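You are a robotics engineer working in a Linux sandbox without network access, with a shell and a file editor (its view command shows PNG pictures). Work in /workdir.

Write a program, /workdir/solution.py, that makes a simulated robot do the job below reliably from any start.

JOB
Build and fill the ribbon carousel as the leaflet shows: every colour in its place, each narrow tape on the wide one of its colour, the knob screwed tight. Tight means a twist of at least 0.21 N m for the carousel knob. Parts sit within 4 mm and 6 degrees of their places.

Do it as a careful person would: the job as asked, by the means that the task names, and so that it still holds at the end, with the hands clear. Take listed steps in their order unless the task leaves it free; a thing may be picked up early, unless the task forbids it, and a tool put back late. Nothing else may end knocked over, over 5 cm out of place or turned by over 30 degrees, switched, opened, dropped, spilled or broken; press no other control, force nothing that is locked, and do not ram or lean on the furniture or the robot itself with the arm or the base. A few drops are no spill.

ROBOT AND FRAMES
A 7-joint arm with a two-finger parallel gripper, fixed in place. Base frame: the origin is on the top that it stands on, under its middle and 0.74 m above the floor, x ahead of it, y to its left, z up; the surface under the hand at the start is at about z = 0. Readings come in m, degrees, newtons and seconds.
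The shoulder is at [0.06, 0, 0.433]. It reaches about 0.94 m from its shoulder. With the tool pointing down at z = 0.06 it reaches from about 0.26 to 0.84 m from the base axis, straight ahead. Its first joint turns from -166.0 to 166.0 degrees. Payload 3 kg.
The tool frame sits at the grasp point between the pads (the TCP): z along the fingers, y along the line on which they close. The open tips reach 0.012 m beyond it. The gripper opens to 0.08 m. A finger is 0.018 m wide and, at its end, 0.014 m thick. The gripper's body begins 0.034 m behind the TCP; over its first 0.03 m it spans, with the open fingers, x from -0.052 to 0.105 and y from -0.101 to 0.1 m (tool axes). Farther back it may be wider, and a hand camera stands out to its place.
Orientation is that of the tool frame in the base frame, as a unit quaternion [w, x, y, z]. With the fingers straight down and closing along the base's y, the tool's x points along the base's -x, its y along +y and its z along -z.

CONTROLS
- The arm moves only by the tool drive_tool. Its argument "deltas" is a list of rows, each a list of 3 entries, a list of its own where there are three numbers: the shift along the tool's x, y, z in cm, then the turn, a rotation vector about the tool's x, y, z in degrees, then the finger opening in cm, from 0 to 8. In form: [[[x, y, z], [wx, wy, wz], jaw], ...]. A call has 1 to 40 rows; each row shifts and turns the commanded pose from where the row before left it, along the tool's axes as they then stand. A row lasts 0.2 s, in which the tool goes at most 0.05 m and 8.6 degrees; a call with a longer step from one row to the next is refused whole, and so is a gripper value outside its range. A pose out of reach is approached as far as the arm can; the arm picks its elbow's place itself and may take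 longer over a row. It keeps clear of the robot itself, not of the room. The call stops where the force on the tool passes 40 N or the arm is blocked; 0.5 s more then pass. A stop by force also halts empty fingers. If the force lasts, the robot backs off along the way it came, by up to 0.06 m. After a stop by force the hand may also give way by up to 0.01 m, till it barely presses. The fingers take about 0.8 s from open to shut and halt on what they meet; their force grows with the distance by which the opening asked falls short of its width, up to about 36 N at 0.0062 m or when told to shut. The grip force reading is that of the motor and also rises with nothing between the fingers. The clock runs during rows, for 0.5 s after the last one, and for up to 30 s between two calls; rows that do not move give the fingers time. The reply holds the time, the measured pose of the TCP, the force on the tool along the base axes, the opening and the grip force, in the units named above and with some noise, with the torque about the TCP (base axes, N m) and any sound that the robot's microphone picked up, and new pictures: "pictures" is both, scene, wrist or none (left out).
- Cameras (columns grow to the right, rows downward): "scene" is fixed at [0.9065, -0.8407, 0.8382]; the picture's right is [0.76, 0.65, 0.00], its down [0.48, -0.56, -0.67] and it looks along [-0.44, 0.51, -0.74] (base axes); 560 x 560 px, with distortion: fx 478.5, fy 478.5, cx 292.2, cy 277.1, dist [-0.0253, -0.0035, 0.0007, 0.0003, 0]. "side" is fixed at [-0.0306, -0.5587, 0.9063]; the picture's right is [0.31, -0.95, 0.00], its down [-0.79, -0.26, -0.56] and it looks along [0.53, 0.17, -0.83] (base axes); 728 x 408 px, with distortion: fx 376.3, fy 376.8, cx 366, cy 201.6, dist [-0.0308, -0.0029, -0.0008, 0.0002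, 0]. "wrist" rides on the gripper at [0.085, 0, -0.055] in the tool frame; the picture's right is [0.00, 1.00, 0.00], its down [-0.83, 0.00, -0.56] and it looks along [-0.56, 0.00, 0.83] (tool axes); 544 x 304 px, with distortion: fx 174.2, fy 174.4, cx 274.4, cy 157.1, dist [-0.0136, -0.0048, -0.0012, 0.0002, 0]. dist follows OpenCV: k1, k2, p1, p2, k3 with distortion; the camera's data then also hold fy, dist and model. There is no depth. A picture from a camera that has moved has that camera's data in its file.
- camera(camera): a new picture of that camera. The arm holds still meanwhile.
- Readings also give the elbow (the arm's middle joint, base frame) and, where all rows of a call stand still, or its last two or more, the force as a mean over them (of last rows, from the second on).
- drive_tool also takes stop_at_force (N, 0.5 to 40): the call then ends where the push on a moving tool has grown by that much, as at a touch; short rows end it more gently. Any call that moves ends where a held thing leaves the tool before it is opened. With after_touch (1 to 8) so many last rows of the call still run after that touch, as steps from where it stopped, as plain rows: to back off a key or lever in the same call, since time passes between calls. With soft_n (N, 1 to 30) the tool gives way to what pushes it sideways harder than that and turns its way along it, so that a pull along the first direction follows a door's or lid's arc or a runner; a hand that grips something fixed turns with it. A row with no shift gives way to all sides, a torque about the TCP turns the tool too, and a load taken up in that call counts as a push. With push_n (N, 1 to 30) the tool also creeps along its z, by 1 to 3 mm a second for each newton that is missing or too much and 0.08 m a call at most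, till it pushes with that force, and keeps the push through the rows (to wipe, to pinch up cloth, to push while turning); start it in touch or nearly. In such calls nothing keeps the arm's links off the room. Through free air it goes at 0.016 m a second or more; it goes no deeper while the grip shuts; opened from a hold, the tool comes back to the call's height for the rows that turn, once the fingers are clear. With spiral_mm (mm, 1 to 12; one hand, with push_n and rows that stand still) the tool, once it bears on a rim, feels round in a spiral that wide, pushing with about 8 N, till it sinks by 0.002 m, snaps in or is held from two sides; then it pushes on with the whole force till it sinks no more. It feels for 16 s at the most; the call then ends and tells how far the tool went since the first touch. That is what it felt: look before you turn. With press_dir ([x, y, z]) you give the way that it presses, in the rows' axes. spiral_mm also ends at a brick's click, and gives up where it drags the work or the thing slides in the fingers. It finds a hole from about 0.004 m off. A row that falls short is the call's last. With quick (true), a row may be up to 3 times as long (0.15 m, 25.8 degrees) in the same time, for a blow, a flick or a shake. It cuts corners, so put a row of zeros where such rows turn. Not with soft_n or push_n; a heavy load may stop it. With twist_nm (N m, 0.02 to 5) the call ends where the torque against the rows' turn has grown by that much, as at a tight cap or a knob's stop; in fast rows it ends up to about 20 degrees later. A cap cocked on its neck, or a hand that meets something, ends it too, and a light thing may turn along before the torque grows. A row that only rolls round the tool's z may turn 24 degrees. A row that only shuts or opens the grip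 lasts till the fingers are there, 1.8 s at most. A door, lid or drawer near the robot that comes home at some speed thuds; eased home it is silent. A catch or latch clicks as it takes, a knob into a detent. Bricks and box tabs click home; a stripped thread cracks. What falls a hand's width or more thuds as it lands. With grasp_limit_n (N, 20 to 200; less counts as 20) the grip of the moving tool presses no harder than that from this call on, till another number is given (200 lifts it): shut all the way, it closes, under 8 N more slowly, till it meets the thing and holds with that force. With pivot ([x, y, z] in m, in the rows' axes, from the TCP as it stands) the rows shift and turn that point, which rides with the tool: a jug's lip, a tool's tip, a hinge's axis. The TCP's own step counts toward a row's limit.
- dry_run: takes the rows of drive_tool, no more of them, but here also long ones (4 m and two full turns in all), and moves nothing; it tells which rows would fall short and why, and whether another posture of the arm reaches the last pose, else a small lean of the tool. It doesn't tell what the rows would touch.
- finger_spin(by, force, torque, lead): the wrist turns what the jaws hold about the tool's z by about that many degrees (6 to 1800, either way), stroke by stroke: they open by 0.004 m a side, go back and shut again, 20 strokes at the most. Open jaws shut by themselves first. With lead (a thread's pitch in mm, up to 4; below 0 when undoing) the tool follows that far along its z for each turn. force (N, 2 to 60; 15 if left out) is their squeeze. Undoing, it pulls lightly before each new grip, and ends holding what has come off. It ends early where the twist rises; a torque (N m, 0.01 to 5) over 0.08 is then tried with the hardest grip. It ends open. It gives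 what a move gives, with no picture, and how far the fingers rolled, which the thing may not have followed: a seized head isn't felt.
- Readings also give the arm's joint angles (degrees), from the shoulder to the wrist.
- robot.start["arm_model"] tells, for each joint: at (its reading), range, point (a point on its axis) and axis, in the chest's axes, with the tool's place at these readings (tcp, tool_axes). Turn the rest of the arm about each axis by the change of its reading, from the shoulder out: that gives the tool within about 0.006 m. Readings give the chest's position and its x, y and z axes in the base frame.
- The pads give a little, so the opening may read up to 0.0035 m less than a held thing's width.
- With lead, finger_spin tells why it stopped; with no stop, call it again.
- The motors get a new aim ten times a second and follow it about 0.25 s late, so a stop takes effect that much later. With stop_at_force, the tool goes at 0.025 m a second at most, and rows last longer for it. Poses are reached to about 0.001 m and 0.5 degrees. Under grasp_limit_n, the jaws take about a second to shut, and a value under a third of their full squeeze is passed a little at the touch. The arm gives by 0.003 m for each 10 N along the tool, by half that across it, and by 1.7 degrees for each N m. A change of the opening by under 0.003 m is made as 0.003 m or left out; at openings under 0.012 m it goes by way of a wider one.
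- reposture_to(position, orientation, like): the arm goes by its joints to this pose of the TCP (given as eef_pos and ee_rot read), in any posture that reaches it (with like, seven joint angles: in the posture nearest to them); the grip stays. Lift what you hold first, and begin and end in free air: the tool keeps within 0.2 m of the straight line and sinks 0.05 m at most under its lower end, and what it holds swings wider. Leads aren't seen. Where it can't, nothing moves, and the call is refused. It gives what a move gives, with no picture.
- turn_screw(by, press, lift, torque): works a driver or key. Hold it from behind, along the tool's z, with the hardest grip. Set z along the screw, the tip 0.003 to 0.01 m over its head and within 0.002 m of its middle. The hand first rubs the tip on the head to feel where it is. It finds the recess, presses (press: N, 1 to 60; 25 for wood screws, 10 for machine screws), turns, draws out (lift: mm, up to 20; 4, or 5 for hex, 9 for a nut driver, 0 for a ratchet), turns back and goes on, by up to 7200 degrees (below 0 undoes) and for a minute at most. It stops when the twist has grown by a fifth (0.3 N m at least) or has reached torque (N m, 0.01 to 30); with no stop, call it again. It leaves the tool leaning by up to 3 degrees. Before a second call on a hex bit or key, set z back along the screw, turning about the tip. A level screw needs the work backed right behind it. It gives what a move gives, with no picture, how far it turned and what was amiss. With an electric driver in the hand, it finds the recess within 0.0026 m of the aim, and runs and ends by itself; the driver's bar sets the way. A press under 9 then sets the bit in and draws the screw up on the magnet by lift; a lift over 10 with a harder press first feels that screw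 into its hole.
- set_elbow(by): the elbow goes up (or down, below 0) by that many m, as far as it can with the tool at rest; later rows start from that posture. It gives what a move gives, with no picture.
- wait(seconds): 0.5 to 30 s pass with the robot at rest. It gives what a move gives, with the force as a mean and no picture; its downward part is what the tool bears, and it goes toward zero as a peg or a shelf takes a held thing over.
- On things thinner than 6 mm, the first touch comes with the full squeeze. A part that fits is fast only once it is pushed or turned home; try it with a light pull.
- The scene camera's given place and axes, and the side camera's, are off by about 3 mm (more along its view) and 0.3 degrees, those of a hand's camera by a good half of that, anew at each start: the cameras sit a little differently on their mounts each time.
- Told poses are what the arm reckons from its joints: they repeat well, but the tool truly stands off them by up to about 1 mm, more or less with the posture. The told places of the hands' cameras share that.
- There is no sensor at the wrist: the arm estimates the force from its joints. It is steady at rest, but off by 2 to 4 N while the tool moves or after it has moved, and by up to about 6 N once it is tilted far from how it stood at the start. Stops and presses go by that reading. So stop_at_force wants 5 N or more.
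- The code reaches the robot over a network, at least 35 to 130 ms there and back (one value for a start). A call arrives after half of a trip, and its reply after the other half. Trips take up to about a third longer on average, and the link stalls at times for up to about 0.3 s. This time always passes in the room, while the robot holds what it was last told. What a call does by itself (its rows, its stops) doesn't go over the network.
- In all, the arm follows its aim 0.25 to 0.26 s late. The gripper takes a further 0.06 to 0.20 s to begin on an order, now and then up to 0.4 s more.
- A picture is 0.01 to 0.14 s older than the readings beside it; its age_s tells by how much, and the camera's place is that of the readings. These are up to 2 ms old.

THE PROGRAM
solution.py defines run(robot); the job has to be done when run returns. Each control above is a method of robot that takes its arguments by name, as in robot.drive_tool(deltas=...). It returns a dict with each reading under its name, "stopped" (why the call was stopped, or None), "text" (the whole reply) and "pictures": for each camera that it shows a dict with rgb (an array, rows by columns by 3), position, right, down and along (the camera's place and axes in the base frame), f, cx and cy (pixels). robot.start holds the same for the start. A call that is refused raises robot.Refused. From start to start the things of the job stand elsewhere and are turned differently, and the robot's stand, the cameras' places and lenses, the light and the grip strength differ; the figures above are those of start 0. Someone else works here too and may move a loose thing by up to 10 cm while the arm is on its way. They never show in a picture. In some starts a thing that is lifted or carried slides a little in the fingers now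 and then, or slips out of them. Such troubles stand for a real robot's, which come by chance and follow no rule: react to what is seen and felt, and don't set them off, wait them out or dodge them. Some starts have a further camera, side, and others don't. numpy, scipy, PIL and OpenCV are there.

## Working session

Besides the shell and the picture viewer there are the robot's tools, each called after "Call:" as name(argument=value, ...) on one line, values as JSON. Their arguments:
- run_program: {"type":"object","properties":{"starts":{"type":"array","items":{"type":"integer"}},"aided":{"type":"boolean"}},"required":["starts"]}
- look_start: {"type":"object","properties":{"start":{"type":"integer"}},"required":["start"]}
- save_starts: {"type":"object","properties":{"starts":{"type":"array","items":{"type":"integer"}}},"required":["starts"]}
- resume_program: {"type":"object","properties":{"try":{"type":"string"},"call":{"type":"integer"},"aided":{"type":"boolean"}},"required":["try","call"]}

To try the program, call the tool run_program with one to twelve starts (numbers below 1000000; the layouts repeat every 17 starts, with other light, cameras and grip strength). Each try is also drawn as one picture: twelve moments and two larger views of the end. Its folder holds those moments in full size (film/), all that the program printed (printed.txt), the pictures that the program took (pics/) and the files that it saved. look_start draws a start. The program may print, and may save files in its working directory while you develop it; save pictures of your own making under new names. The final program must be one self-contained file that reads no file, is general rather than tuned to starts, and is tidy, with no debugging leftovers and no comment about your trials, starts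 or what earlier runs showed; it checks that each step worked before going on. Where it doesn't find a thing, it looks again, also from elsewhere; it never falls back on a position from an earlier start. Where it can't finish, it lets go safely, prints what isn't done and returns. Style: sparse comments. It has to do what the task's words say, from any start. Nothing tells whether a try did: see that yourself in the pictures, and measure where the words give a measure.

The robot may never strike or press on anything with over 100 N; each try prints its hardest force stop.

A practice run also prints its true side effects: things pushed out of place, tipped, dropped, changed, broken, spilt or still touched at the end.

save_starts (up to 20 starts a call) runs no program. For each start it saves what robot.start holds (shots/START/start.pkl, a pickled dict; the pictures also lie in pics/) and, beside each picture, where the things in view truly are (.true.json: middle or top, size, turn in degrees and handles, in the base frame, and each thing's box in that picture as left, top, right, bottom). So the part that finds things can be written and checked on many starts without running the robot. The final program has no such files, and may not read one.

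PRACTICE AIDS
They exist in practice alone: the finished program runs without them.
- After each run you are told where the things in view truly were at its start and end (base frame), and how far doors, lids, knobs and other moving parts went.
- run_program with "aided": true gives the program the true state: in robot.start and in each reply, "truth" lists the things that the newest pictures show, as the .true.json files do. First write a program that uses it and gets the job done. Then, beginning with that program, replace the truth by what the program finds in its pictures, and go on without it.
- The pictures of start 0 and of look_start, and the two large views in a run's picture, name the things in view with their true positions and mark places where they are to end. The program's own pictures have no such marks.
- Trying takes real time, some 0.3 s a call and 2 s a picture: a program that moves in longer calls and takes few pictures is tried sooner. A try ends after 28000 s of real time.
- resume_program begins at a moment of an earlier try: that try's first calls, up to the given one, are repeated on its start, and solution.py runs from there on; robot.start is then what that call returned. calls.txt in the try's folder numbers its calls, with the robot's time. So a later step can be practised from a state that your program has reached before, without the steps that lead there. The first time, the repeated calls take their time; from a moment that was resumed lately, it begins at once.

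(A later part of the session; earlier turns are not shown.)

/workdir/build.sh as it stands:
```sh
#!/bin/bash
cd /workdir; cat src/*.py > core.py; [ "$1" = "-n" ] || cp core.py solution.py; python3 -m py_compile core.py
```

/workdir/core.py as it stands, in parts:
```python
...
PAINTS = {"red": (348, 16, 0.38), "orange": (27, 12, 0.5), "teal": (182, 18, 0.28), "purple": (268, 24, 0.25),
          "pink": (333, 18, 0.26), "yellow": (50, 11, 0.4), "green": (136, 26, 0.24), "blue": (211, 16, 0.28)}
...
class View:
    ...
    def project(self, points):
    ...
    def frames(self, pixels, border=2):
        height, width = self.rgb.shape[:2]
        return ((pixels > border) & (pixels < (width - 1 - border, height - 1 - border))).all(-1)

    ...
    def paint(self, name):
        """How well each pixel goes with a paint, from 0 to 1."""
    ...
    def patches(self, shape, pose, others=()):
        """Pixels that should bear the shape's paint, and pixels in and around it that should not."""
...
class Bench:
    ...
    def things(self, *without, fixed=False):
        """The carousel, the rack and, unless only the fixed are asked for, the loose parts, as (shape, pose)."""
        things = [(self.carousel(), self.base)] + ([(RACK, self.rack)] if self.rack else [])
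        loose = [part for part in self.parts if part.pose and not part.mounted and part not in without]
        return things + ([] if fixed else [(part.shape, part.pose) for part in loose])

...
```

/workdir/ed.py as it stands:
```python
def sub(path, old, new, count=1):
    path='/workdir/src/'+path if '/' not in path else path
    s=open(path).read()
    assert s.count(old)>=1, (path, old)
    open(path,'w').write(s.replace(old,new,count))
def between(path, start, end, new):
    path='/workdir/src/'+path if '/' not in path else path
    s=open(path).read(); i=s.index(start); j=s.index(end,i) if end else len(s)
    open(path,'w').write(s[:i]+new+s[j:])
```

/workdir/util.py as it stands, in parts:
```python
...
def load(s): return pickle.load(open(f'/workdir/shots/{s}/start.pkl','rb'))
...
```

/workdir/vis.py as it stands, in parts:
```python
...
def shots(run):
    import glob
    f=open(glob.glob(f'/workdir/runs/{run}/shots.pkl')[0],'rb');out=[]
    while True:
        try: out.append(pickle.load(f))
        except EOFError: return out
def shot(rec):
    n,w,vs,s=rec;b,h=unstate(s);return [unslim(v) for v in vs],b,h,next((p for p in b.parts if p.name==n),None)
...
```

```bash
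cd /workdir && cat src/f_job.py
```

```text
# ---------------------------------------------------------------- the job

THREAD = 0.0085
PITCH = 1.25
TIGHT = 0.21


class Job:
    def __init__(self, robot):
        self.robot, self.arm, self.bench = robot, Arm(robot), Bench()
        self.planner = Planner(self.bench, self.arm)
        self.held = self.origin = None

    def travel(self, plan):
        """Goes to where a plan begins. A way that fails is retraced, and its goal shunned from then on."""
        arm = self.arm
        if plan is None:
            raise Trouble("no pose of the arm serves")
        route = self.planner.route(plan.joints, self.held) or []
        poses = [arm.chain.forward(joints)[0] for joints in route[:-1]] + [plan.ready]
        debug("route", len(route), np.array([p.p for p in poses]).round(3).tolist(), plan.joints.round())
        for pose, joints in zip(poses, route):
            before = arm.pose, arm.joints
            arrived = arm.swing_to(pose, joints)
            self.check_hold()
            if not arrived:
                arm.swing_to(*before)
                break
        if not (route and arm.at(plan.ready)):
            self.planner.shunned.append(plan.ready)
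            raise Trouble("the arm did not get through")

    def check_hold(self):
        if self.held and self.arm.opening < self.held.part.width - 0.005:
            raise Trouble(f"the {self.held.part.name} left the fingers")

    def view_from(self, place, heading):
        for _ in range(3):
            try:
                self.travel(self.planner.vantage(place, heading))
                break
            except Trouble:
                self.arm.move(self.arm.aim.shifted(Z * 0.03), stop_at_force=10)
        return self.arm.look()

    def find_kit(self):
        """Finds the base, the mat and the leaflet, swinging the arm out of the way if it hides them."""
        arm, pictures = self.arm, self.robot.start["pictures"]
        azimuth = bearing(arm.pose.p - arm.chain.shoulder)
        for heading in (azimuth, 0, -55, 55, None):
            for view in map(View, pictures.values()):
                if self.bench.find_base(view):
                    self.bench.find_leaflet([view])
                    return
            if heading is not None:
                arm.move(arm.aim.shifted(Z * (0.45 - arm.aim.p[2])))
                pose = tool_down(turn(Z * heading) @ (0.45, 0, 0.45), heading + 180)
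                arm.swing_to(pose, arm.chain.solve(pose))
                pictures = {name: self.robot.camera(camera=name)["pictures"][name] for name in pictures}
        raise Trouble("the carousel's base is not to be seen")

    def calibrate(self):
        """Looks at the base from three sides, which tells its place and how the wrist camera sits."""
        arm, bench = self.arm, self.bench
        azimuth = bearing(bench.base.p - arm.chain.shoulder)
        rough, views = bench.base, []
        for side in (110, -150, -30):
            views.append(self.view_from(bench.base.p + Z * 0.19, azimuth + side))
            _, pose = best(scan(BASE, None, [bench.base], views[-1:], 0.045, 0.003), bench.base)
            bench.base = level(fit(BASE, pose, views[-1:], UPRIGHT))
        arm.mount, bench.base = calibrate(BASE, bench.base, views)
        arm.gain = bench.white_balance([view.correct(arm.mount, arm.gain) for view in views])
        views = [view.correct(arm.mount, arm.gain) for view in views]
        bench.mat, bench.leaflet = (pose.shifted((bench.base.p - rough.p) * (1, 1, 0)) for pose in (bench.mat, bench.leaflet))
        debug("calibrated", arm.mount.p * 1000, rotvec(arm.mount.R), bench.base.p, (bench.base.p - rough.p) * 1000,
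              [round(rate(BASE, None, bench.base, [v]), 2) for v in views], arm.gain)
        return views

    def survey(self, close=False):
        """Pictures of the whole mat; the close ones look from its other side."""
        mat = self.bench.mat
        if close:
            return [self.view_from(mat((x, y, 0.16)), bearing(mat.R[:, 1]))
                    for y, way in ((-0.17, 1), (0.0, -1)) for x in way * span(0.37, 0.18)]
        return [self.view_from(mat((x, -0.13, 0.22)), bearing(-mat.R[:, 1])) for x in (-0.24, 0, 0.24)]

    def look_around(self, place):
        """Pictures of a place from three sides."""
        azimuth = bearing(place - self.arm.chain.shoulder)
        height = 0.14 + self.bench.floor(place) / 2
        return [self.view_from(np.r_[place[:2], height], azimuth + side) for side in (190, 80, -30)]

    def search(self, part, views):
        """Looks for a part that isn't where it was: in the views at hand, around its last place, then everywhere."""
        bench = self.bench
        if part.last is not None and not part.racked:
            if views:
                bench.share_out([part], views, GOOD, part.last)
            if part.pose is None:
                views = self.look_around(part.last)
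                keep_survey(views, self, part)
                bench.share_out([part], views, 0.4, part.last, toppled=True)
        for close in (False, True):
            if part.pose is None:
                views = views + self.survey(close)
                keep_survey(views, self, part)
                if part.racked:
                    bench.find_rack(views)
                else:
                    bench.share_out([part], views, FAINT if close else CLEAR, toppled=True)
        if part.pose is None:
            part.blanks = []
            raise Trouble(f"the {part.name} is not to be seen")

    def pick(self, part):
        """Takes a part and lifts it clear. It is looked at from two heights, lest it has been moved."""
        arm, bench = self.arm, self.bench
        plan, views = None, []
        for _ in range(10):
            if part.pose is None:
                self.search(part, views)
                views = []
            plan = self.planner.grasp(part, plan and plan.tool)
            if plan is None:
                raise HemmedIn(f"no way to take the {part.name}")
            debug(" grasp", part.name, plan.cost, plan.tool.axis.round(2), bearing(plan.tool.R[:, 0]))
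            if abs(arm.jaw - part.jaw) > MM:
                arm.grip(part.jaw)
            if not views or not arm.at(plan.ready, 0.012, 15):
                self.travel(plan)
                views = [arm.look()]
                keep(part, "far", views[-1], self)
                bench.refit(part, views)
                if part.pose:
                    bench.review(part, views)
                    bench.tell_twins(part, views)
                else:
                    part.miss()
                    self.planner.shunned.append(plan.ready)
                continue
            before = part.pose(part.shape.middle)
            self.approach(plan, plan.tool.shifted(-plan.tool.axis * 0.03))
            views = [arm.look()]
            keep(part, "near", views[-1], self)
            bench.refit(part, views, 0.006)
            if part.pose and np.linalg.norm(part.pose(part.shape.middle) - before) < 0.004:
                tool = plan.tool.shifted(part.pose(part.shape.middle) - before)
                self.approach(plan, tool.shifted(-tool.axis * 0.022), tool)
                self.origin = plan._replace(tool=tool, target=part.pose)
                return self.close_on(part, tool)
            arm.move(plan.ready)
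            views = [arm.look()]
            if part.pose:
                bench.refit(part, views)
            else:
                self.planner.shunned.append(plan.ready)
        raise Trouble(f"the {part.name} does not keep still")

    def go(self, *goals, **options):
        arrived = self.arm.move(*goals, **options)
        self.check_hold()
        if not arrived:
            raise Trouble("the hand was held up")

    def approach(self, plan, *goals):
        if not (self.arm.move(*goals, stop_at_force=8) or self.arm.at(goals[-1], 2.5 * MM)):
            self.planner.shunned.append(plan.ready)
            raise Trouble("the hand was held up")

    def close_on(self, part, tool):
        arm = self.arm
        self.held = in_hand(part, arm.pose)
        arm.grip(0)
        debug("  closed", arm.opening, part.width, self.held.pose.p * 1000)
        if abs(arm.opening - part.width + 0.001) > 0.004:
            self.held, part.racked = None, False
            part.miss()
            raise Trouble(f"the fingers did not close on the {part.name}")
        if part.shape is KNOB and self.bench.over_seat(part, part.pose.p, 0.003):
            return
        cloud = self.bench.cloud(part)
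        pin = cloud[np.linalg.norm((cloud - part.pose.p)[:, :2], axis=1) < part.shape.radius + 0.004, 2]
        rise = 0.012 + max(pin.max(initial=0) - part.pose.p[2], 0)
        part.pose, part.racked = None, False
        self.go(tool.shifted(Z * rise), tool.shifted(Z * rise - tool.axis * max(STAND_OFF - rise, 0.002)))
        mishap(self, part)

    def sight_held(self, view):
        """Measures how the held part sits in the fingers; it may have slid down or, more rarely, swung."""
        part, tool = self.held.part, view.hand.pose
        shape, before = part.shape, tool @ self.held.pose
        paint = part.paint if shape is DOWEL else None
        guesses = []
        for slide, pitch in lattice(np.arange(0, 0.025, 0.0015), (0, -10, 10, -20, 20)):
            pose = (tool @ Pose(R=turn(Y * pitch)) @ self.held.pose).shifted(-Z * slide)
            doubt = 0.03 * (slide > 0) + slide + abs(pitch) * (0.012 if shape is DOWEL else 0.005)
            guesses.append((view.match(shape, paint, pose, blur=1.0)[0][0] - doubt, doubt, pose))
        found = []
        for _, doubt, pose in [(0, 0, before)] + sorted(guesses, key=lambda item: -item[0])[:3]:
            slack = Slack((0.3, 0.2, 3) if doubt else (1, 0.2, 0.4), (0.1, 0.5, 1 if shape is DECK else 0.01), tool.R)
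            pose = fit(shape, pose, [view], slack, reaches=(4, 3, 2, 1.5, 1.5))
            found.append(((rate(shape, paint, pose, [view]) or 0.0) - doubt, pose))
        score, pose = best(found)
        debug("  held", score, (pose(shape.middle) - before(shape.middle)) @ tool.R * 1000, rotvec(pose.R @ before.R.T) @ tool.R)
        if score > FAINT:
            self.held = Held(part, tool.inverse() @ pose)

    def sight_carousel(self, view):
        """Finds the carousel again, near its last place or farther off; true if it was seen."""
        bench = self.bench
        others = [(self.held.part.shape, view.hand.pose @ self.held.pose)] if self.held else []
        shape = bench.carousel()

        def tried(pose):
            pose = level(fit(shape, pose, [view], Slack((2, 2, 0.01), (0.01, 0.01, 0.5)), others))
            return rate(shape, None, pose, [view], others) or 0.0, pose

        score, pose = tried(bench.base)
        if score < FAIR:
            guesses = [Pose(bench.base.p + shift, turn(Z * spin) @ bench.base.R)
                       for shift in lattice(span(0.11, 0.035), span(0.11, 0.035), [0.0]) for spin in (-24, -12, 0, 12, 24)]
            found = scan(shape, None, guesses, [view], 0.018, 0.002, others)[:4]
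            found = [tried(tried(guess)[1]) for _, guess in found]
            score, pose = best([(score, pose)] + [item for item in found if item[0] > max(FAIR, score + 0.1)])
        debug("  base", score, (pose.p - bench.base.p) * 1000, rotvec(pose.R @ bench.base.R.T)[2])
        if score > FAINT:
            bench.base = pose
        return score > FAINT

    def hover(self, part):
        """Brings the held part over its seat; gives the pose of the tool that seats it, or None if none does."""
        arm, bench = self.arm, self.bench
        plan = None
        for _ in range(5):
            first = plan is None
            plan = self.planner.berth(self.held, bench.seat(part), part.entry, plan and plan.tool)
            if plan is None:
                return None
            if not first and arm.at(plan.ready, 0.008, 6):
                return plan.tool
            debug(" berth", plan.cost, bearing(plan.tool.R[:, 0]))
            self.travel(plan)
            view = arm.look()
            keep(part, "over", view, self)
            self.sight_held(view)
            if part.shape is not DECK and not self.sight_carousel(view):
                raise Trouble("the carousel is not to be seen")
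        raise Trouble(f"the {part.name} does not keep still in the fingers")

    def lower(self, part, tool):
        """Lowers the held part, feeling for the way on wherever it bears early; true if it is on its pin or in its hole."""
        arm = self.arm
        rest, play = (THREAD, 0.002) if part.shape is KNOB else (fall(self.held), 0.004)
        self.go(tool.shifted(Z * (part.entry + 0.006)))
        for _ in range(3):
            arm.move(arm.aim.shifted(Z * (tool.p[2] + rest - 0.003 - arm.aim.p[2])), pace=0.003, stop_at_force=7)
            self.check_hold()
            gap = arm.pose.p[2] - tool.p[2]
            debug("  gap", (arm.pose.p - tool.p) * 1000, rest * 1000)
            if gap > rest + play:
                arm.feel_in(5 if part.shape is DECK else 8)
                self.check_hold()
            if not rest + play < arm.pose.p[2] - tool.p[2] < gap - 0.002:
                break
        debug("  gap", (arm.pose.p - tool.p) * 1000, rest * 1000)
        return arm.pose.p[2] - tool.p[2] < max(part.entry - 0.005, rest + 0.005)

    def let_go(self, opening):
        self.held = None
        self.arm.grip(opening)
        self.go(self.arm.aim.shifted(Z * 0.05))

    def mount(self, part):
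        """Puts the held part in its place, or on the mat if it can't go there from this hold."""
        if part.pose:
            # The knob was taken on its rod and may be on its thread, so it was not lifted.
            return self.finish(part, self.arm.aim.shifted(self.bench.seat(part).p - part.pose.p))
        for _ in range(3):
            tool = self.hover(part)
            if tool is None:
                break
            if self.lower(part, tool):
                return self.finish(part, tool)
            self.go(self.arm.aim.shifted(Z * 0.015))
        self.park()

    def finish(self, part, tool):
        part.pose, part.last = None, self.bench.seat(part).p
        if part.shape is KNOB:
            self.screw(part, tool)
        self.let_go(part.width + 0.008)
        self.inspect(part)

    def inspect(self, part):
        """Sees whether a part that was let go sits on its seat; in doubt, from several sides."""
        bench, view = self.bench, self.arm.look()
        keep(part, "after", view, self)
        if part.shape is not DECK:
            self.sight_carousel(view)
        seat = bench.seat(part)
        score, pose = bench.on_pin(part, [view])
        debug("  after", score, (pose.p - seat.p) * 1000, angle(pose.axis, Z))
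        if score < FAIR or np.linalg.norm(pose.p - seat.p) > 0.0035:
            views = self.look_around(seat.p)
            keep_survey(views, self, part)
            score, pose = bench.on_pin(part, views)
            debug("  after", score, (pose.p - seat.p) * 1000, angle(pose.axis, Z))
        part.mounted = score > CLEAR and np.linalg.norm(pose.p - seat.p) < 0.0035 and part.tight
        part.pose, part.last = pose if score > CLEAR and not part.mounted else None, seat.p

    def park(self):
        """Puts the held part on a free spot of the mat, or else back where it was."""
        arm, part = self.arm, self.held.part
        plan = self.planner.parking(self.held) or self.origin
        self.travel(plan)
        self.sight_held(arm.look())
        floor, lowest = (pose(part.shape.skin)[:, 2].min() for pose in (plan.target, plan.tool @ self.held.pose))
        tool = plan.tool.shifted(Z * (floor - lowest))
        self.go(tool.shifted(Z * 0.02))
        arm.move(tool.shifted(-Z * 0.001), pace=0.003, stop_at_force=6)
        self.check_hold()
        part.pose = plan.target
        self.let_go(part.jaw)

    def screw(self, knob, tool):
        """Runs the knob down its thread and tightens it; `tool` holds it when it is down."""
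        arm, bench = self.arm, self.bench
        self.held, turning = None, 720
        for _ in range(10):
            resisted = arm.spin(turning, math.copysign(PITCH, turning))
            if turning < 0:
                turning = 720
                continue
            arm.grip(knob.jaw)
            view = arm.look()
            keep(knob, "spun", view, self)
            score, pose = bench.on_pin(knob, [view])
            height = (pose.p - bench.seat(knob).p)[2]
            debug("  spun", resisted, score, height * 1000, arm.pose.p - tool.p)
            if score < FAINT:
                raise Trouble("the knob has not taken its thread")
            self.go(Pose((*arm.pose.p[:2], tool.p[2] + height), arm.pose.R))
            if resisted and height < 0.003:
                break
            turning = -540 if resisted else 720
        else:
            raise Trouble("the knob does not run down its thread")
        # The arm recoils from a twist stop, so the last stroke has none: there the limited grip slips instead.
        knob.tight = any(arm.wring(torque) for torque in TIGHT * np.array([1.3, 1.15, 1.05, 1.05]))
        debug("  tight", knob.tight)
        arm.wring(None)

    def recover(self, part):
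        """Backs off after a mishap. A part that is still held stays so; else the scene is looked at anew."""
        arm = self.arm
        if self.held:
            part = self.held.part
            if arm.opening > part.width - 0.005:
                arm.move(arm.aim.shifted(Z * 0.02))
                return
            part.last = (arm.pose @ self.held.pose)(part.shape.middle)
        self.held = None
        arm.grip(max(arm.opening, part.jaw))
        arm.move(arm.aim.shifted(-arm.aim.axis * 0.05))
        if part.pose:
            self.bench.refit(part, [arm.look()])
        elif part.last is not None and self.bench.over_seat(part, part.last, 0.03):
            self.inspect(part)

    def make_room(self, part):
        """Moves a neighbour away from a part, if it is the neighbours that keep the hand from it; true if so."""
        gaps = {other: np.linalg.norm(other.pose.p - part.pose.p) - other.shape.radius
                for other in self.bench.parts if other.pose and other is not part and not (other.racked or other.mounted)}
        others = sorted((other for other in gaps if gaps[other] < 0.1), key=gaps.get)
        if others and self.planner.grasp(part, despite=others):
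            for other in filter(self.planner.grasp, others):
                self.pick(other)
                self.park()
                return True
        return False

    def doubt(self, part):
        """Looks well at a part that can't be taken; unless it is plain to see, it is sought anew."""
        bench, views = self.bench, self.look_around(part.pose.p)
        bench.refit(part, views)
        if part.pose and not part.racked and (rate(part.shape, part.paint, part.pose, views, bench.things(part)) or 0) < GOOD:
            part.miss()

    def fit_part(self, part, patient):
        """Mounts a part, beginning anew after each mishap. One that is hemmed in waits for its turn, if patient."""
        for _ in range(6):
            try:
                if self.held and self.held.part is not part:
                    self.park()
                try:
                    if not self.held:
                        checkpoint(self, part.name)
                        self.pick(part)
                    self.mount(part)
                except HemmedIn:
                    debug("HEMMED", part.name, part.pose.p, part.pose.axis)
                    if patient:
                        return
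                    if not self.make_room(part):
                        self.doubt(part)
            except Trouble as trouble:
                print(f"{part.name}: {trouble}; trying again")
                debug("TROUBLE", trouble, self.arm.pose.p, self.arm.opening)
                self.recover(part)
            if part.mounted:
                return

    def build(self):
        if not resume(self):
            self.find_kit()
            views = self.calibrate() + self.survey()
            keep_survey(views, self)
            self.bench.find_mat(views)
            if not self.bench.take_stock(views, 0.4):
                views += self.survey(close=True)
                keep_survey(views, self)
                self.bench.take_stock(views, FAINT)
        for step in [list(parts) for _, parts in groupby(self.bench.parts, lambda part: part.shape)]:
            if step[0].name == STOP_AFTER: return debug("halt")
            for patient in (True, False):
                for part in step:
                    if not part.mounted:
                        self.fit_part(part, patient)
            if not all(part.mounted for part in step):
                raise Trouble("a step of the leaflet could not be finished")

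    def withdraw(self):
        """Sets down what is still held and lifts the hand clear."""
        arm = self.arm
        if self.held:
            try:
                self.park()
            except Trouble:
                arm.move(arm.aim.shifted(-Z * arm.aim.p[2]), stop_at_force=6)
                arm.grip(arm.opening + 0.01)
        arm.move(arm.aim.shifted(Z * 0.06))


def run(robot):
    job = Job(robot := Counted(robot))
    try:
        job.build()
    except Trouble as trouble:
        print(f"Stopped: {trouble}.")
    checkpoint(job, "end")
    job.withdraw()
    undone = [part.name for part in job.bench.parts if not part.mounted]
    print(f"Not done: {', '.join(undone)}." if undone else "The carousel is built and its knob is tight.")
```

```bash
cd /workdir && cat src/z_debug.py; cat t18.py t21.py t20.py t8.py
```

```text
LOG = []


def debug(*a):
    def short(x):
        if isinstance(x, np.ndarray):
            return np.round(x, 4 if np.abs(x).max() < 0.95 and x.size == 3 and x[2] > 0.005 and abs(x[0]) > 0.1 else 2).tolist()
        return round(float(x), 3) if isinstance(x, (float, np.floating)) else x
    with open("log.txt", "a") as f:
        print(*map(short, a), file=f)


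def _slim(view):
    return dict(rgb=np.uint8(view.rgb), told=(view.told.p, view.told.R), camera=(view.camera.p, view.camera.R), f=view.f,
                centre=view.centre, dist=view.dist, gain=view.gain,
                hand=view.hand and (view.hand.pose.p, view.hand.pose.R, view.hand.opening))


def _state(job):
    t = lambda p: p and (p.p, p.R)
    b = job.bench
    return dict(truth=job.robot.truth, base=t(b.base), mat=t(b.mat), leaflet=t(b.leaflet), rack=t(b.rack),
                parts=[(t(p.pose), p.mounted, p.racked) for p in b.parts],
                held=job.held and (b.parts.index(job.held.part), t(job.held.pose)))


def keep(part, what, view, job):
    import pickle
    LOG.append(0)
    with open("shots.pkl", "ab") as f:
        pickle.dump((part.name, what, [_slim(view)], _state(job)), f)


def keep_survey(views, job, part=None):
    import pickle
    with open("shots.pkl", "ab") as f:
        pickle.dump((part.name if part else "all", "survey", [_slim(v) for v in views], {**_state(job), "last": part and part.last}), f)


class Counted:
    def __init__(self, robot):
        import pickle, os
        self.robot, self.start, self.Refused, self.calls, self.time = robot, dict(robot.start), robot.Refused, 0, 0.0
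        self.saved, self.truth = None, None
        if robot.start.get("time", 1) > 0.5:
            self.saved = pickle.load(open("/workdir/resume.pkl", "rb"))
            self.calls = self.saved["calls"]
            self.start = {**self.saved["start"], **{k: v for k, v in robot.start.items() if k != "pictures"}}
            self.first = self.saved["start"]
        else:
            self.first = {k: v for k, v in self.start.items()}

    def __getattr__(self, name):
        def call(**k):
            self.calls += 1
            reply = getattr(self.robot, name)(**k)
            self.time = reply.get("time", self.time)
            self.truth = reply.get("truth") or self.truth
            if "passed its limit" in (reply.get("stopped") or ""):
                debug("FORCE40", name, self.calls, {x: y for x, y in k.items() if x != "deltas"})
            return reply
        return call


def checkpoint(job, tag):
    import pickle
    a, t = job.arm, lambda p: (p.p, p.R)
    debug(f"== {tag} call {job.robot.calls} t {job.robot.time}")
    with open("marks.pkl", "ab") as f:
        pickle.dump(dict(tag=tag, calls=job.robot.calls, state=_state(job), mount=t(a.mount), gain=a.gain, aim=t(a.aim), jaw=a.jaw,
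                         lens=t(a.lens), last=[p.last for p in job.bench.parts], start=None if "first" in LOG else job.robot.first), f)
    LOG.append("first")


def resume(job):
    s = job.robot.saved
    if not s:
        return False
    P = lambda t: t and Pose(*t)
    a, b = job.arm, job.bench
    a.chain = Chain(s["start"])
    job.planner.chain = a.chain
    a.mount, a.gain, a.aim, a.jaw, a.lens = P(s["mount"]), s["gain"], P(s["aim"]), s["jaw"], P(s["lens"])
    job.planner.shunned = []
    b.base, b.mat, b.leaflet, b.rack = (P(s["state"][k]) for k in ("base", "mat", "leaflet", "rack"))
    for p, (po, m, r), last in zip(b.parts, s["state"]["parts"], s["last"]):
        p.pose, p.mounted, p.racked, p.last = P(po), m, r, last
    return True


DROPS = {}


def mishap(job, part):
    import zlib
    a = job.arm
    rng = np.random.default_rng(zlib.crc32((part.name + str(SALT) + str(np.round(job.robot.first["eef_pos"], 3))).encode()))
    chance = DROPS.get(part.name.split()[0], DROPS.get(part.name.split()[-1], 0))
    if part.name in LOG or rng.random() >= chance:
        return
    LOG.append(part.name)
    way = (job.bench.base.p - a.aim.p) * (1, 1, 0)
    far = max(0.0, min(rng.uniform(-0.05, 0.16), np.linalg.norm(way) - 0.05 - (0.2 if part.shape is DECK else 0)))
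    up = min(far, 0.06)
    tilt = 0 if part.shape is DECK or rng.random() < 0.6 else 25
    a.move(Pose(a.aim.p + Z * (up + 0.015 * (tilt > 0)), a.aim.R @ turn(Y * -tilt)))
    a.move(a.aim.shifted(unit(way) * far * 0.7))
    debug("DROP", part.name, far, tilt, a.aim.p)
    a.jaw = part.jaw
    a.move(a.aim.shifted(unit(way) * far * 0.3 + Z * 0.003), pace=0.012)
    a.grip(0)
    job.check_hold()


SALT = 0
STOP_AFTER = None
from vis import *
import core,sys,glob,pickle,time
core.debug=lambda *a: None
seen=set(); pool=[]
for d in sorted(glob.glob('runs/0*/shots.pkl'),reverse=True):
    run=d.split('/')[1]; st=run.split('_')[1]
    if run<'014' or st in seen: continue
    try: rec=pickle.load(open(d,'rb'))
    except Exception as e: continue
    if rec[1]!='survey' or rec[0]!='all': continue
    seen.add(st); pool.append((run,rec))
    vs,b,h,p=shot(rec); t=time.time()
    oth=b.things()
    s0=rate(MAT,None,b.mat,vs,oth)
    ms=[Pose(b.mat.p,turn(Z*a)@b.mat.R) for a in (-2,-1,0,1,2)]
    m=fit(MAT,b.mat,vs,UPRIGHT,oth,reaches=(12,8,5,3,2,2))
    print(run.ljust(12),f'{s0:.2f} {rate(MAT,None,m,vs,oth):.2f}',(b.mat.local(m.p)*1000).round(1),round(bearing(m.R[:,0])-bearing(b.mat.R[:,0]),2),'base in mat',(m.local(b.base.p)*1000).round(1),round(bearing(b.base.R[:,0])-bearing(m.R[:,0]),2),round(time.time()-t,1))
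pickle.dump(pool,open('/tmp/surveys.pkl','wb'))
# stock-taking on all recorded first surveys (old vs new knob paint etc.)
from vis import *
import core,sys,glob,pickle,time
from multiprocessing import Pool
def one(item):
    run,rec=item; msgs=[]
    core.debug=lambda *a: msgs.append(f'{a[1]} {a[2].tolist()} {a[3]:.2f}') if a[0]=='stock' else None
    vs,b,h,p=shot(rec); b.find_mat(vs); b.take_stock(vs,0.4)
    r=shots(run); bad=[]
    for p in b.parts[4:]:
        near=[x for x in r if x[0]==p.name and x[1]=='near']
        if not p.pose: bad.append(p.name+' MISSING')
        elif near:
            q=shot(near[0])[3].pose; d=np.linalg.norm(q(p.shape.middle)-p.pose(p.shape.middle))*1000
            if d>6: bad.append(f'{p.name} off {d:.0f}')
    return f'{run} {bad} {msgs}'
if __name__=='__main__':
    with Pool(2) as P:
        for t in P.imap(one,pickle.load(open('/tmp/surveys.pkl','rb'))): print(t)
# replays refit on all far/near shots; reports those where the outcome differs from the next recorded belief
from vis import *
import core,sys,glob,pickle,time
from multiprocessing import Pool
core.debug=lambda *a: None
def one(run):
    out=[]; r=shots(run); vs,b0,_,_=shot(r[0])
    mat=None
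    if r[0][0]=='all': b0.find_mat(vs); mat=b0.mat
    n=0
    for i,rec in enumerate(r[:-1]):
        if rec[1] not in('far','near') : continue
        vs,b,h,p=shot(rec)
        if p.racked or not p.pose: continue
        b.mat=mat or b.mat; before=p.pose; n+=1
        s,po=b.refit(p,vs,0.016 if rec[1]=='far' else .006)
        nx=shot(r[i+1])[1]; q=next(x for x in nx.parts if x.name==p.name).pose or before
        d=np.linalg.norm(po(p.shape.middle)-q(p.shape.middle))*1000; a=angle(po.axis,q.axis); a=min(a,180-a)
        if d>3 or a>6 or s<.45: out.append((f'{run} {i} {p.name} {rec[1]} {s:.2f} d {d:.1f} a {a:.0f} tilt {angle(po.axis,Z):.0f}',tile(vs[0],p.shape,po,size=130,zoom=.9,label=f'{run[1:3]}.{run[9:]} {i} {s:.2f}') if d>3 or a>6 else None))
    return out
if __name__=='__main__':
    runs=sorted(d.split('/')[1] for p in sys.argv[1:] for d in glob.glob(f'runs/{p}*/shots.pkl'))
    with Pool(4) as P: res=sum(P.map(one,runs,1),[])
    for t,_ in res: print(t)
    sheet([i for _,i in res if i is not None][:50],10)
from vis import *
import core,mark,time,sys
core.debug=lambda *a: None
class FA: pass
def setup(run,tag,k=0):
    m=mark.marks(run); s=[x for x in m if x['tag']==tag][k]; b,_=unstate(s['state'])
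    a=FA(); a.chain=Chain(m[0]['start']); a.pose=a.aim=Pose(*s['aim']); a.joints=a.chain.solve(a.pose); a.jaw=a.opening=s['jaw']
    return b,a,Planner(b,a),next(p for p in b.parts if p.name==tag)
if __name__=='__main__':
  for run,tag in (('019_start0','sleeve'),('019_start10','wide green tape')):
    b,a,pl,p=setup(run,tag)
    for i in range(3):
        t=time.time(); plan=pl.grasp(p)
        if not plan: print('none'); break
        h=in_hand(p,plan.tool); m=pl.berth(h,b.seat(p),p.entry); pk=pl.parking(h)
        print(tag,round(plan.cost,1),plan.tool.axis.round(2),round(bearing(plan.tool.R[:,0])),plan.joints.round(),round(pl.arm_room(plan.joints),3),'held',(h.pose.p*1000).round(),'mount',m and round(m.cost,1),'park',pk and round(pk.cost,1),round(time.time()-t,1))
        pl.shunned.append(plan.ready)
```

```bash
cd /workdir && cat vis.py; nproc; free -g; ./build.sh -n; ls runs | tail -30
```

```text
from core import *
import pickle, util
def L(n,run): return pickle.load(open(f'/workdir/runs/{run}/shot_{n}.pkl','rb'))
def V(n,run,op=.08):
    p=L(n,run); return View(p,Hand(Pose(p['tcp'],p['R']),op))
def tile(v,shape,pose,others=(),size=320,label='',gain=1.0,zoom=.65):
    _,uv,_=v.outline(shape,pose,others)
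    c=v.project(pose(shape.middle));h=max(shape.size/v.pixel_size(pose(shape.middle))*2*zoom,10);k=size/2/h
    im=cv2.warpAffine(np.uint8(np.clip(v.rgb*gain,0,255)),np.array([[k,0,size/2-k*c[0]],[0,k,size/2-k*c[1]]]),(size,size),flags=cv2.INTER_CUBIC)
    for u in (uv-c)*k+size/2: cv2.circle(im,(int(round(u[0])),int(round(u[1]))),1,(0,255,0),-1)
    cv2.putText(im,label,(2,12),0,.42,(255,255,0),1)
    return im
def sheet(ims,w=5,name='b'):
    ims=list(ims)+[ims[0]*0]*(-len(ims)%w);util.save(name,np.vstack([np.hstack(ims[i:i+w]) for i in range(0,len(ims),w)]))
def draw(v,things,col=(0,255,0),k=1):
    im=cv2.resize(np.uint8(np.clip(v.rgb*v.gain,0,255)),None,fx=k,fy=k,interpolation=cv2.INTER_CUBIC)
    for sh,po in things:
        for u in v.outline(sh,po,(),4)[1]: cv2.circle(im,(int(round((u[0]+.5)*k-.5)),int(round((u[1]+.5)*k-.5))),0,col,-1)
    return im
def unslim(d):
    R=d['told'][1]
    v=View(dict(rgb=d['rgb'],right=R[:,0],down=R[:,1],along=R[:,2],position=d['told'][0],f=d['f'][0],fy=d['f'][1],cx=d['centre'][0],cy=d['centre'][1],dist=d['dist']),d['hand'] and Hand(Pose(*d['hand'][:2]),d['hand'][2]))
    v.camera=Pose(*d['camera']);v.gain=d['gain'];return v
def unstate(s):
    b=Bench();P=lambda t:t and Pose(*t)
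    b.base,b.mat,b.leaflet,b.rack=(P(s[k]) for k in ('base','mat','leaflet','rack'))
    for p,(po,m,r) in zip(b.parts,s['parts']): p.pose,p.mounted,p.racked=P(po),m,r
    return b,s['held'] and Held(b.parts[s['held'][0]],P(s['held'][1]))
def shots(run):
    import glob
    f=open(glob.glob(f'/workdir/runs/{run}/shots.pkl')[0],'rb');out=[]
    while True:
        try: out.append(pickle.load(f))
        except EOFError: return out
def shot(rec):
    n,w,vs,s=rec;b,h=unstate(s);return [unslim(v) for v in vs],b,h,next((p for p in b.parts if p.name==n),None)
def show(recs,w=3,k=1,name='b'):
    ims=[]
    for rec in recs:
        vs,b,h,p=shot(rec)
        for v in vs:
            th=b.things(h and h.part)+([(h.part.shape,v.hand.pose@h.pose)] if h else [])
            im=draw(v,th,k=k);cv2.putText(im,rec[0]+' '+rec[1],(3,14),0,.5,(255,255,0),1);ims.append(im)
    sheet(ims,w,name)
2
               total        used        free      shared  buff/cache   available
Mem:               3           0           3           0           0           3
Swap:              0           0           0
021_start11
021_start12
021_start6
021_start8
022_start1
022_start13
022_start16
022_start3
023_start18
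023_start19
023_start20
023_start30
023_start32
023_start33
024_start17
024_start18
024_start20
024_start30
024_start32
024_start33
025_start21
025_start22
025_start24
025_start26
026_start34
026_start35
026_start36
026_start37
026_start38
026_start39
```

```bash
cd /workdir && cat > t25.py <<'EOF'
# hue/saturation of each paint in survey views, where the part truly stood (from the first near shot)
from vis import *
import core,sys,glob,pickle,collections
core.debug=lambda *a: None
out=collections.defaultdict(list)
for run,rec in pickle.load(open('/tmp/surveys.pkl','rb')):
    vs,b,h,p=shot(rec); r=shots(run)
    for p in b.parts[4:17]:
        near=[x for x in r if x[0]==p.name and x[1]=='near']
        if near and p.paint in PAINTS: p.pose=shot(near[0])[3].pose
    for p in b.parts[4:17]:
        if not p.pose or p.paint not in PAINTS: continue
        for k,v in enumerate(vs):
            if not v.frames(v.project(p.pose(p.shape.middle)),10): continue
            on,off,share=v.patches(p.shape,p.pose,b.things(p))
            if share<.8 or len(on)<20: continue
            v.paint(p.paint); hue,sat,val=v.maps['hsv']
            c=np.int32(on.round()); H,S,Vv=(m[c[:,1],c[:,0]] for m in (hue,sat,val))
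            mid=PAINTS[p.paint][0]; H=(H-mid+180)%360-180+mid
            out[p.paint].append((np.median(H),np.median(S),np.median(Vv),v.paint(p.paint)[c[:,1],c[:,0]].mean(),run,p.name,k))
for c,l in out.items():
    a=np.array([x[:4] for x in l]); print(c,PAINTS[c],len(l),'H',np.percentile(a[:,0],[0,2,10,50,90,98,100]).round(),'S',np.percentile(a[:,1],[0,2,10,50,90]).round(2),'paint',np.percentile(a[:,3],[0,2,10,50]).round(2))
    for x in sorted(l,key=lambda x:x[3])[:5]: print('     ',np.round(x[:4],2),x[4:])
EOF
python3 t18.py >/dev/null; python3 t25.py
```

```text
teal (182, 18, 0.28) 132 H [174. 176. 182. 184. 190. 197. 198.] S [0.33 0.38 0.43 0.5  0.55] paint [0.5  0.55 0.74 0.88]
      [180.9    0.37   0.65   0.5 ] ('021_start11', 'teal spool', 0)
      [173.55   0.43   0.37   0.51] ('026_start37', 'teal spool', 0)
      [176.15   0.4    0.58   0.54] ('024_start30', 'teal spool', 0)
      [182.82   0.39   0.6    0.55] ('025_start26', 'teal spool', 5)
      [183.82   0.35   0.3    0.55] ('022_start13', 'teal spool', 0)
orange (27, 12, 0.5) 145 H [22. 23. 25. 26. 27. 29. 32.] S [0.36 0.42 0.48 0.57 0.62] paint [0.24 0.3  0.48 0.81]
      [25.36  0.43  0.52  0.24] ('026_start38', 'orange spool', 4)
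      [32.06  0.43  0.99  0.24] ('019_start4', 'orange spool', 5)
      [26.67  0.46  0.63  0.3 ] ('026_start38', 'orange spool', 5)
      [22.88  0.37  0.39  0.31] ('026_start38', 'orange spool', 2)
      [29.43  0.48  0.99  0.31] ('024_start33', 'orange spool', 5)
purple (268, 24, 0.25) 135 H [250. 251. 261. 272. 284. 332. 384.] S [0.22 0.25 0.29 0.33 0.36] paint [0.   0.19 0.41 0.77]
      [3.8239e+02 2.2000e-01 5.1000e-01 0.0000e+00] ('026_start34', 'purple spool', 0)
      [3.8357e+02 2.4000e-01 4.8000e-01 0.0000e+00] ('026_start34', 'purple spool', 4)
      [3.8385e+02 2.5000e-01 4.3000e-01 0.0000e+00] ('026_start34', 'purple spool', 5)
      [3.0342e+02 2.9000e-01 4.8000e-01 2.7000e-01] ('019_start4', 'purple spool', 1)
      [2.8962e+02 2.8000e-01 5.2000e-01 3.1000e-01] ('014_start14', 'purple spool', 1)
red (348, 16, 0.38) 132 H [344. 348. 351. 353. 355. 358. 359.] S [0.27 0.41 0.49 0.52 0.55] paint [0.34 0.47 0.79 0.88]
      [3.5327e+02 2.7000e-01 9.7000e-01 3.4000e-01] ('019_start9', 'red spool', 1)
      [359.48   0.42   0.81   0.39] ('019_start9', 'red spool', 0)
      [344.2    0.37   1.04   0.45] ('019_start9', 'red spool', 4)
      [357.23   0.47   0.58   0.49] ('025_start26', 'red spool', 0)
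      [349.76   0.4    1.02   0.61] ('019_start9', 'red spool', 5)
green (136, 26, 0.24) 235 H [ 79.  94. 106. 126. 143. 162. 168.] S [0.2  0.21 0.23 0.32 0.37] paint [0.01 0.17 0.31 0.65]
      [7.864e+01 2.700e-01 3.800e-01 1.000e-02] ('026_start39', 'narrow green tape', 1)
      [9.069e+01 2.700e-01 3.800e-01 4.000e-02] ('026_start39', 'narrow green tape', 3)
      [92.3   0.28  0.33  0.11] ('026_start39', 'narrow green tape', 5)
      [89.82  0.25  0.25  0.15] ('019_start4', 'narrow green tape', 2)
      [92.25  0.26  0.29  0.16] ('021_start8', 'narrow green tape', 1)
yellow (50, 11, 0.4) 241 H [37. 39. 40. 43. 46. 51. 70.] S [0.24 0.4  0.45 0.54 0.66] paint [0.19 0.45 0.59 0.82]
      [70.33  0.24  0.75  0.19] ('024_start32', 'narrow yellow tape', 5)
      [51.93  0.3   0.5   0.21] ('024_start32', 'narrow yellow tape', 0)
      [40.51  0.37  0.56  0.35] ('014_start14', 'narrow yellow tape', 1)
      [39.98  0.48  0.62  0.36] ('021_start6', 'narrow yellow tape', 0)
      [52.45  0.39  0.6   0.4 ] ('024_start32', 'narrow yellow tape', 1)
blue (211, 16, 0.28) 224 H [199. 204. 207. 210. 213. 215. 215.] S [0.13 0.18 0.24 0.4  0.52] paint [0.02 0.17 0.41 0.78]
      [2.0212e+02 1.3000e-01 3.2000e-01 2.0000e-02] ('026_start39', 'narrow blue tape', 3)
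      [1.9866e+02 1.8000e-01 3.5000e-01 5.0000e-02] ('021_start11', 'narrow blue tape', 1)
      [2.0123e+02 1.3000e-01 2.7000e-01 8.0000e-02] ('026_start39', 'narrow blue tape', 4)
      [2.0631e+02 2.0000e-01 3.9000e-01 1.2000e-01] ('014_start7', 'narrow blue tape', 3)
      [2.0496e+02 1.7000e-01 4.4000e-01 1.7000e-01] ('024_start33', 'narrow blue tape', 3)
pink (333, 18, 0.26) 258 H [290. 303. 325. 339. 350. 359. 383.] S [0.19 0.24 0.26 0.33 0.41] paint [0.   0.13 0.33 0.71]
      [3.829e+02 2.500e-01 3.200e-01 0.000e+00] ('025_start24', 'wide pink tape', 1)
      [3.8343e+02 2.7000e-01 2.9000e-01 0.0000e+00] ('025_start24', 'wide pink tape', 4)
      [3.8326e+02 2.7000e-01 3.1000e-01 0.0000e+00] ('025_start24', 'wide pink tape', 5)
      [2.8965e+02 2.7000e-01 5.7000e-01 3.0000e-02] ('026_start38', 'narrow pink tape', 4)
      [3.0186e+02 2.6000e-01 6.3000e-01 5.0000e-02] ('026_start38', 'narrow pink tape', 3)
```

```bash
cd /workdir && python3 - <<'EOF'
from ed import *
between('b_see.py','PAINTS = {','OPPONENT =','''PAINTS = {"red": (350, 16, 0.36), "orange": (27, 12, 0.46), "teal": (184, 18, 0.28), "purple": (272, 26, 0.25),
          "pink": (326, 27, 0.25), "yellow": (48, 12, 0.38), "green": (128, 34, 0.23), "blue": (210, 16, 0.24)}
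''')
EOF
sed -n 1,10p src/b_see.py; ./build.sh -n; python3 t25.py | grep -v '^   '; time python3 t21.py
```

```text
# ---------------------------------------------------------------- seeing

# hue, its tolerance, least saturation
PAINTS = {"red": (350, 16, 0.36), "orange": (27, 12, 0.46), "teal": (184, 18, 0.28), "purple": (272, 26, 0.25),
          "pink": (326, 27, 0.25), "yellow": (48, 12, 0.38), "green": (128, 34, 0.23), "blue": (210, 16, 0.24)}
OPPONENT = np.float32([[1 / 3, 0.8, 0.4], [1 / 3, -0.8, 0.4], [1 / 3, 0, -0.8]])
RAY_STEPS = np.r_[1.2, 2.4, 4:40:2.5, 40:150:5] * MM

Hand = namedtuple("Hand", "pose opening")
teal (184, 18, 0.28) 132 H [174. 176. 182. 184. 190. 197. 198.] S [0.33 0.38 0.43 0.5  0.55] paint [0.49 0.54 0.73 0.88]
orange (27, 12, 0.46) 145 H [22. 23. 25. 26. 27. 29. 32.] S [0.36 0.42 0.48 0.57 0.62] paint [0.36 0.4  0.57 0.9 ]
purple (272, 26, 0.25) 135 H [250. 251. 261. 272. 284. 332. 384.] S [0.22 0.25 0.29 0.33 0.36] paint [0.   0.19 0.46 0.79]
red (350, 16, 0.36) 132 H [344. 348. 351. 353. 355. 358. 359.] S [0.27 0.41 0.49 0.52 0.55] paint [0.39 0.56 0.82 0.91]
green (128, 34, 0.23) 235 H [ 79.  94. 106. 126. 143. 162. 168.] S [0.2  0.21 0.23 0.32 0.37] paint [0.26 0.37 0.47 0.75]
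yellow (48, 12, 0.38) 241 H [37. 39. 40. 43. 46. 51. 70.] S [0.24 0.4  0.45 0.54 0.66] paint [0.21 0.54 0.73 0.9 ]
blue (210, 16, 0.24) 224 H [199. 204. 207. 210. 213. 215. 215.] S [0.13 0.18 0.24 0.4  0.52] paint [0.1  0.29 0.53 0.84]
pink (326, 27, 0.25) 258 H [290. 303. 325. 339. 350. 359. 383.] S [0.19 0.24 0.26 0.33 0.41] paint [0.   0.27 0.44 0.78]
026_start39 [] ['narrow green tape [0.53, 0.51, 0.0] 0.51', 'narrow blue tape [0.62, 0.49, 0.26] 0.49']
026_start38 [] ['deck [0.46, 0.12, 0.11] 0.46', 'narrow pink tape [0.58, 0.57, 0.33] 0.58', 'sleeve [0.57, 0.22, 0.22] 0.57']
026_start37 [] ['deck [0.58, 0.14, 0.12] 0.58']
026_start36 [] ['sleeve [0.46, 0.16, 0.16] 0.46']
026_start35 [] ['narrow green tape [0.6, 0.58, 0.2] 0.58']
026_start34 ['purple spool off 84'] []
025_start26 [] []
025_start24 ['wide pink tape off 88'] ['deck [0.59, 0.15, 0.12] 0.59']
025_start22 [] ['narrow green tape [0.6, 0.52, 0.21] 0.52']
025_start21 [] ['sleeve [0.59, 0.19, 0.17] 0.59']
024_start33 [] ['narrow blue tape [0.6, 0.51, 0.0] 0.60']
024_start32 [] ['deck [0.52, 0.14, 0.08] 0.52']
024_start30 [] ['sleeve [0.44, 0.31, 0.3] 0.44']
024_start20 [] ['deck [0.57, 0.15, 0.1] 0.57']
024_start18 [] ['narrow green tape [0.6, 0.56, 0.18] 0.56']
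024_start17 [] ['sleeve [0.55, 0.4, 0.31] 0.55']
023_start19 [] ['sleeve [0.42, 0.24, 0.18] 0.42']
022_start3 [] ['narrow blue tape [0.62, 0.44, 0.21] 0.44']
022_start16 [] ['narrow blue tape [0.54, 0.49, 0.0] 0.49', 'narrow pink tape [0.59, 0.5, 0.38] 0.59']
022_start13 ['sleeve MISSING'] ['sleeve [0.26, 0.26, 0.24] 0.08']
022_start1 [] ['narrow green tape [0.59, 0.55, 0.18] 0.55']
021_start8 [] ['wide pink tape [0.6, 0.58, 0.39] 0.58']
021_start6 [] ['narrow green tape [0.61, 0.49, 0.2] 0.49']
021_start12 [] ['narrow blue tape [0.63, 0.58, 0.3] 0.58']
021_start11 [] ['narrow blue tape [0.64, 0.55, 0.17] 0.55']
021_start10 [] []
019_start9 [] ['narrow pink tape [0.49, 0.48, 0.36] 0.49']
019_start4 [] ['orange spool [0.56, 0.41, 0.12] 0.56', 'sleeve [0.55, 0.17, 0.16] 0.55']
019_start0 [] ['sleeve [0.56, 0.38, 0.31] 0.56']
014_start7 [] ['deck [0.59, 0.11, 0.08] 0.59', 'narrow blue tape [0.57, 0.55, 0.23] 0.55', 'sleeve [0.51, 0.36, 0.33] 0.51']
014_start5 [] ['narrow green tape [0.53, 0.53, 0.0] 0.53']
014_start2 ['sleeve off 674'] ['deck [0.6, 0.15, 0.12] 0.60', 'sleeve [0.43, 0.18, 0.17] 0.43']
014_start14 [] ['purple spool [0.6, 0.0, 0.0] 0.60']
real	5m50.900s
user	11m11.130s
sys	0m15.622s
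```

```bash
cd /workdir && ./build.sh && grep -n "^DROPS\|^STOP_AFTER\|^SALT" solution.py && sed -n 1,8p src/b_see.py
```

```text
1933:DROPS = {}
1957:SALT = 0
1958:STOP_AFTER = None

# ---------------------------------------------------------------- seeing

# hue, its tolerance, least saturation
PAINTS = {"red": (350, 16, 0.36), "orange": (27, 12, 0.46), "teal": (184, 18, 0.28), "purple": (272, 26, 0.25),
          "pink": (326, 27, 0.25), "yellow": (48, 12, 0.38), "green": (128, 34, 0.23), "blue": (210, 16, 0.24)}
OPPONENT = np.float32([[1 / 3, 0.8, 0.4], [1 / 3, -0.8, 0.4], [1 / 3, 0, -0.8]])
RAY_STEPS = np.r_[1.2, 2.4, 4:40:2.5, 40:150:5] * MM
```

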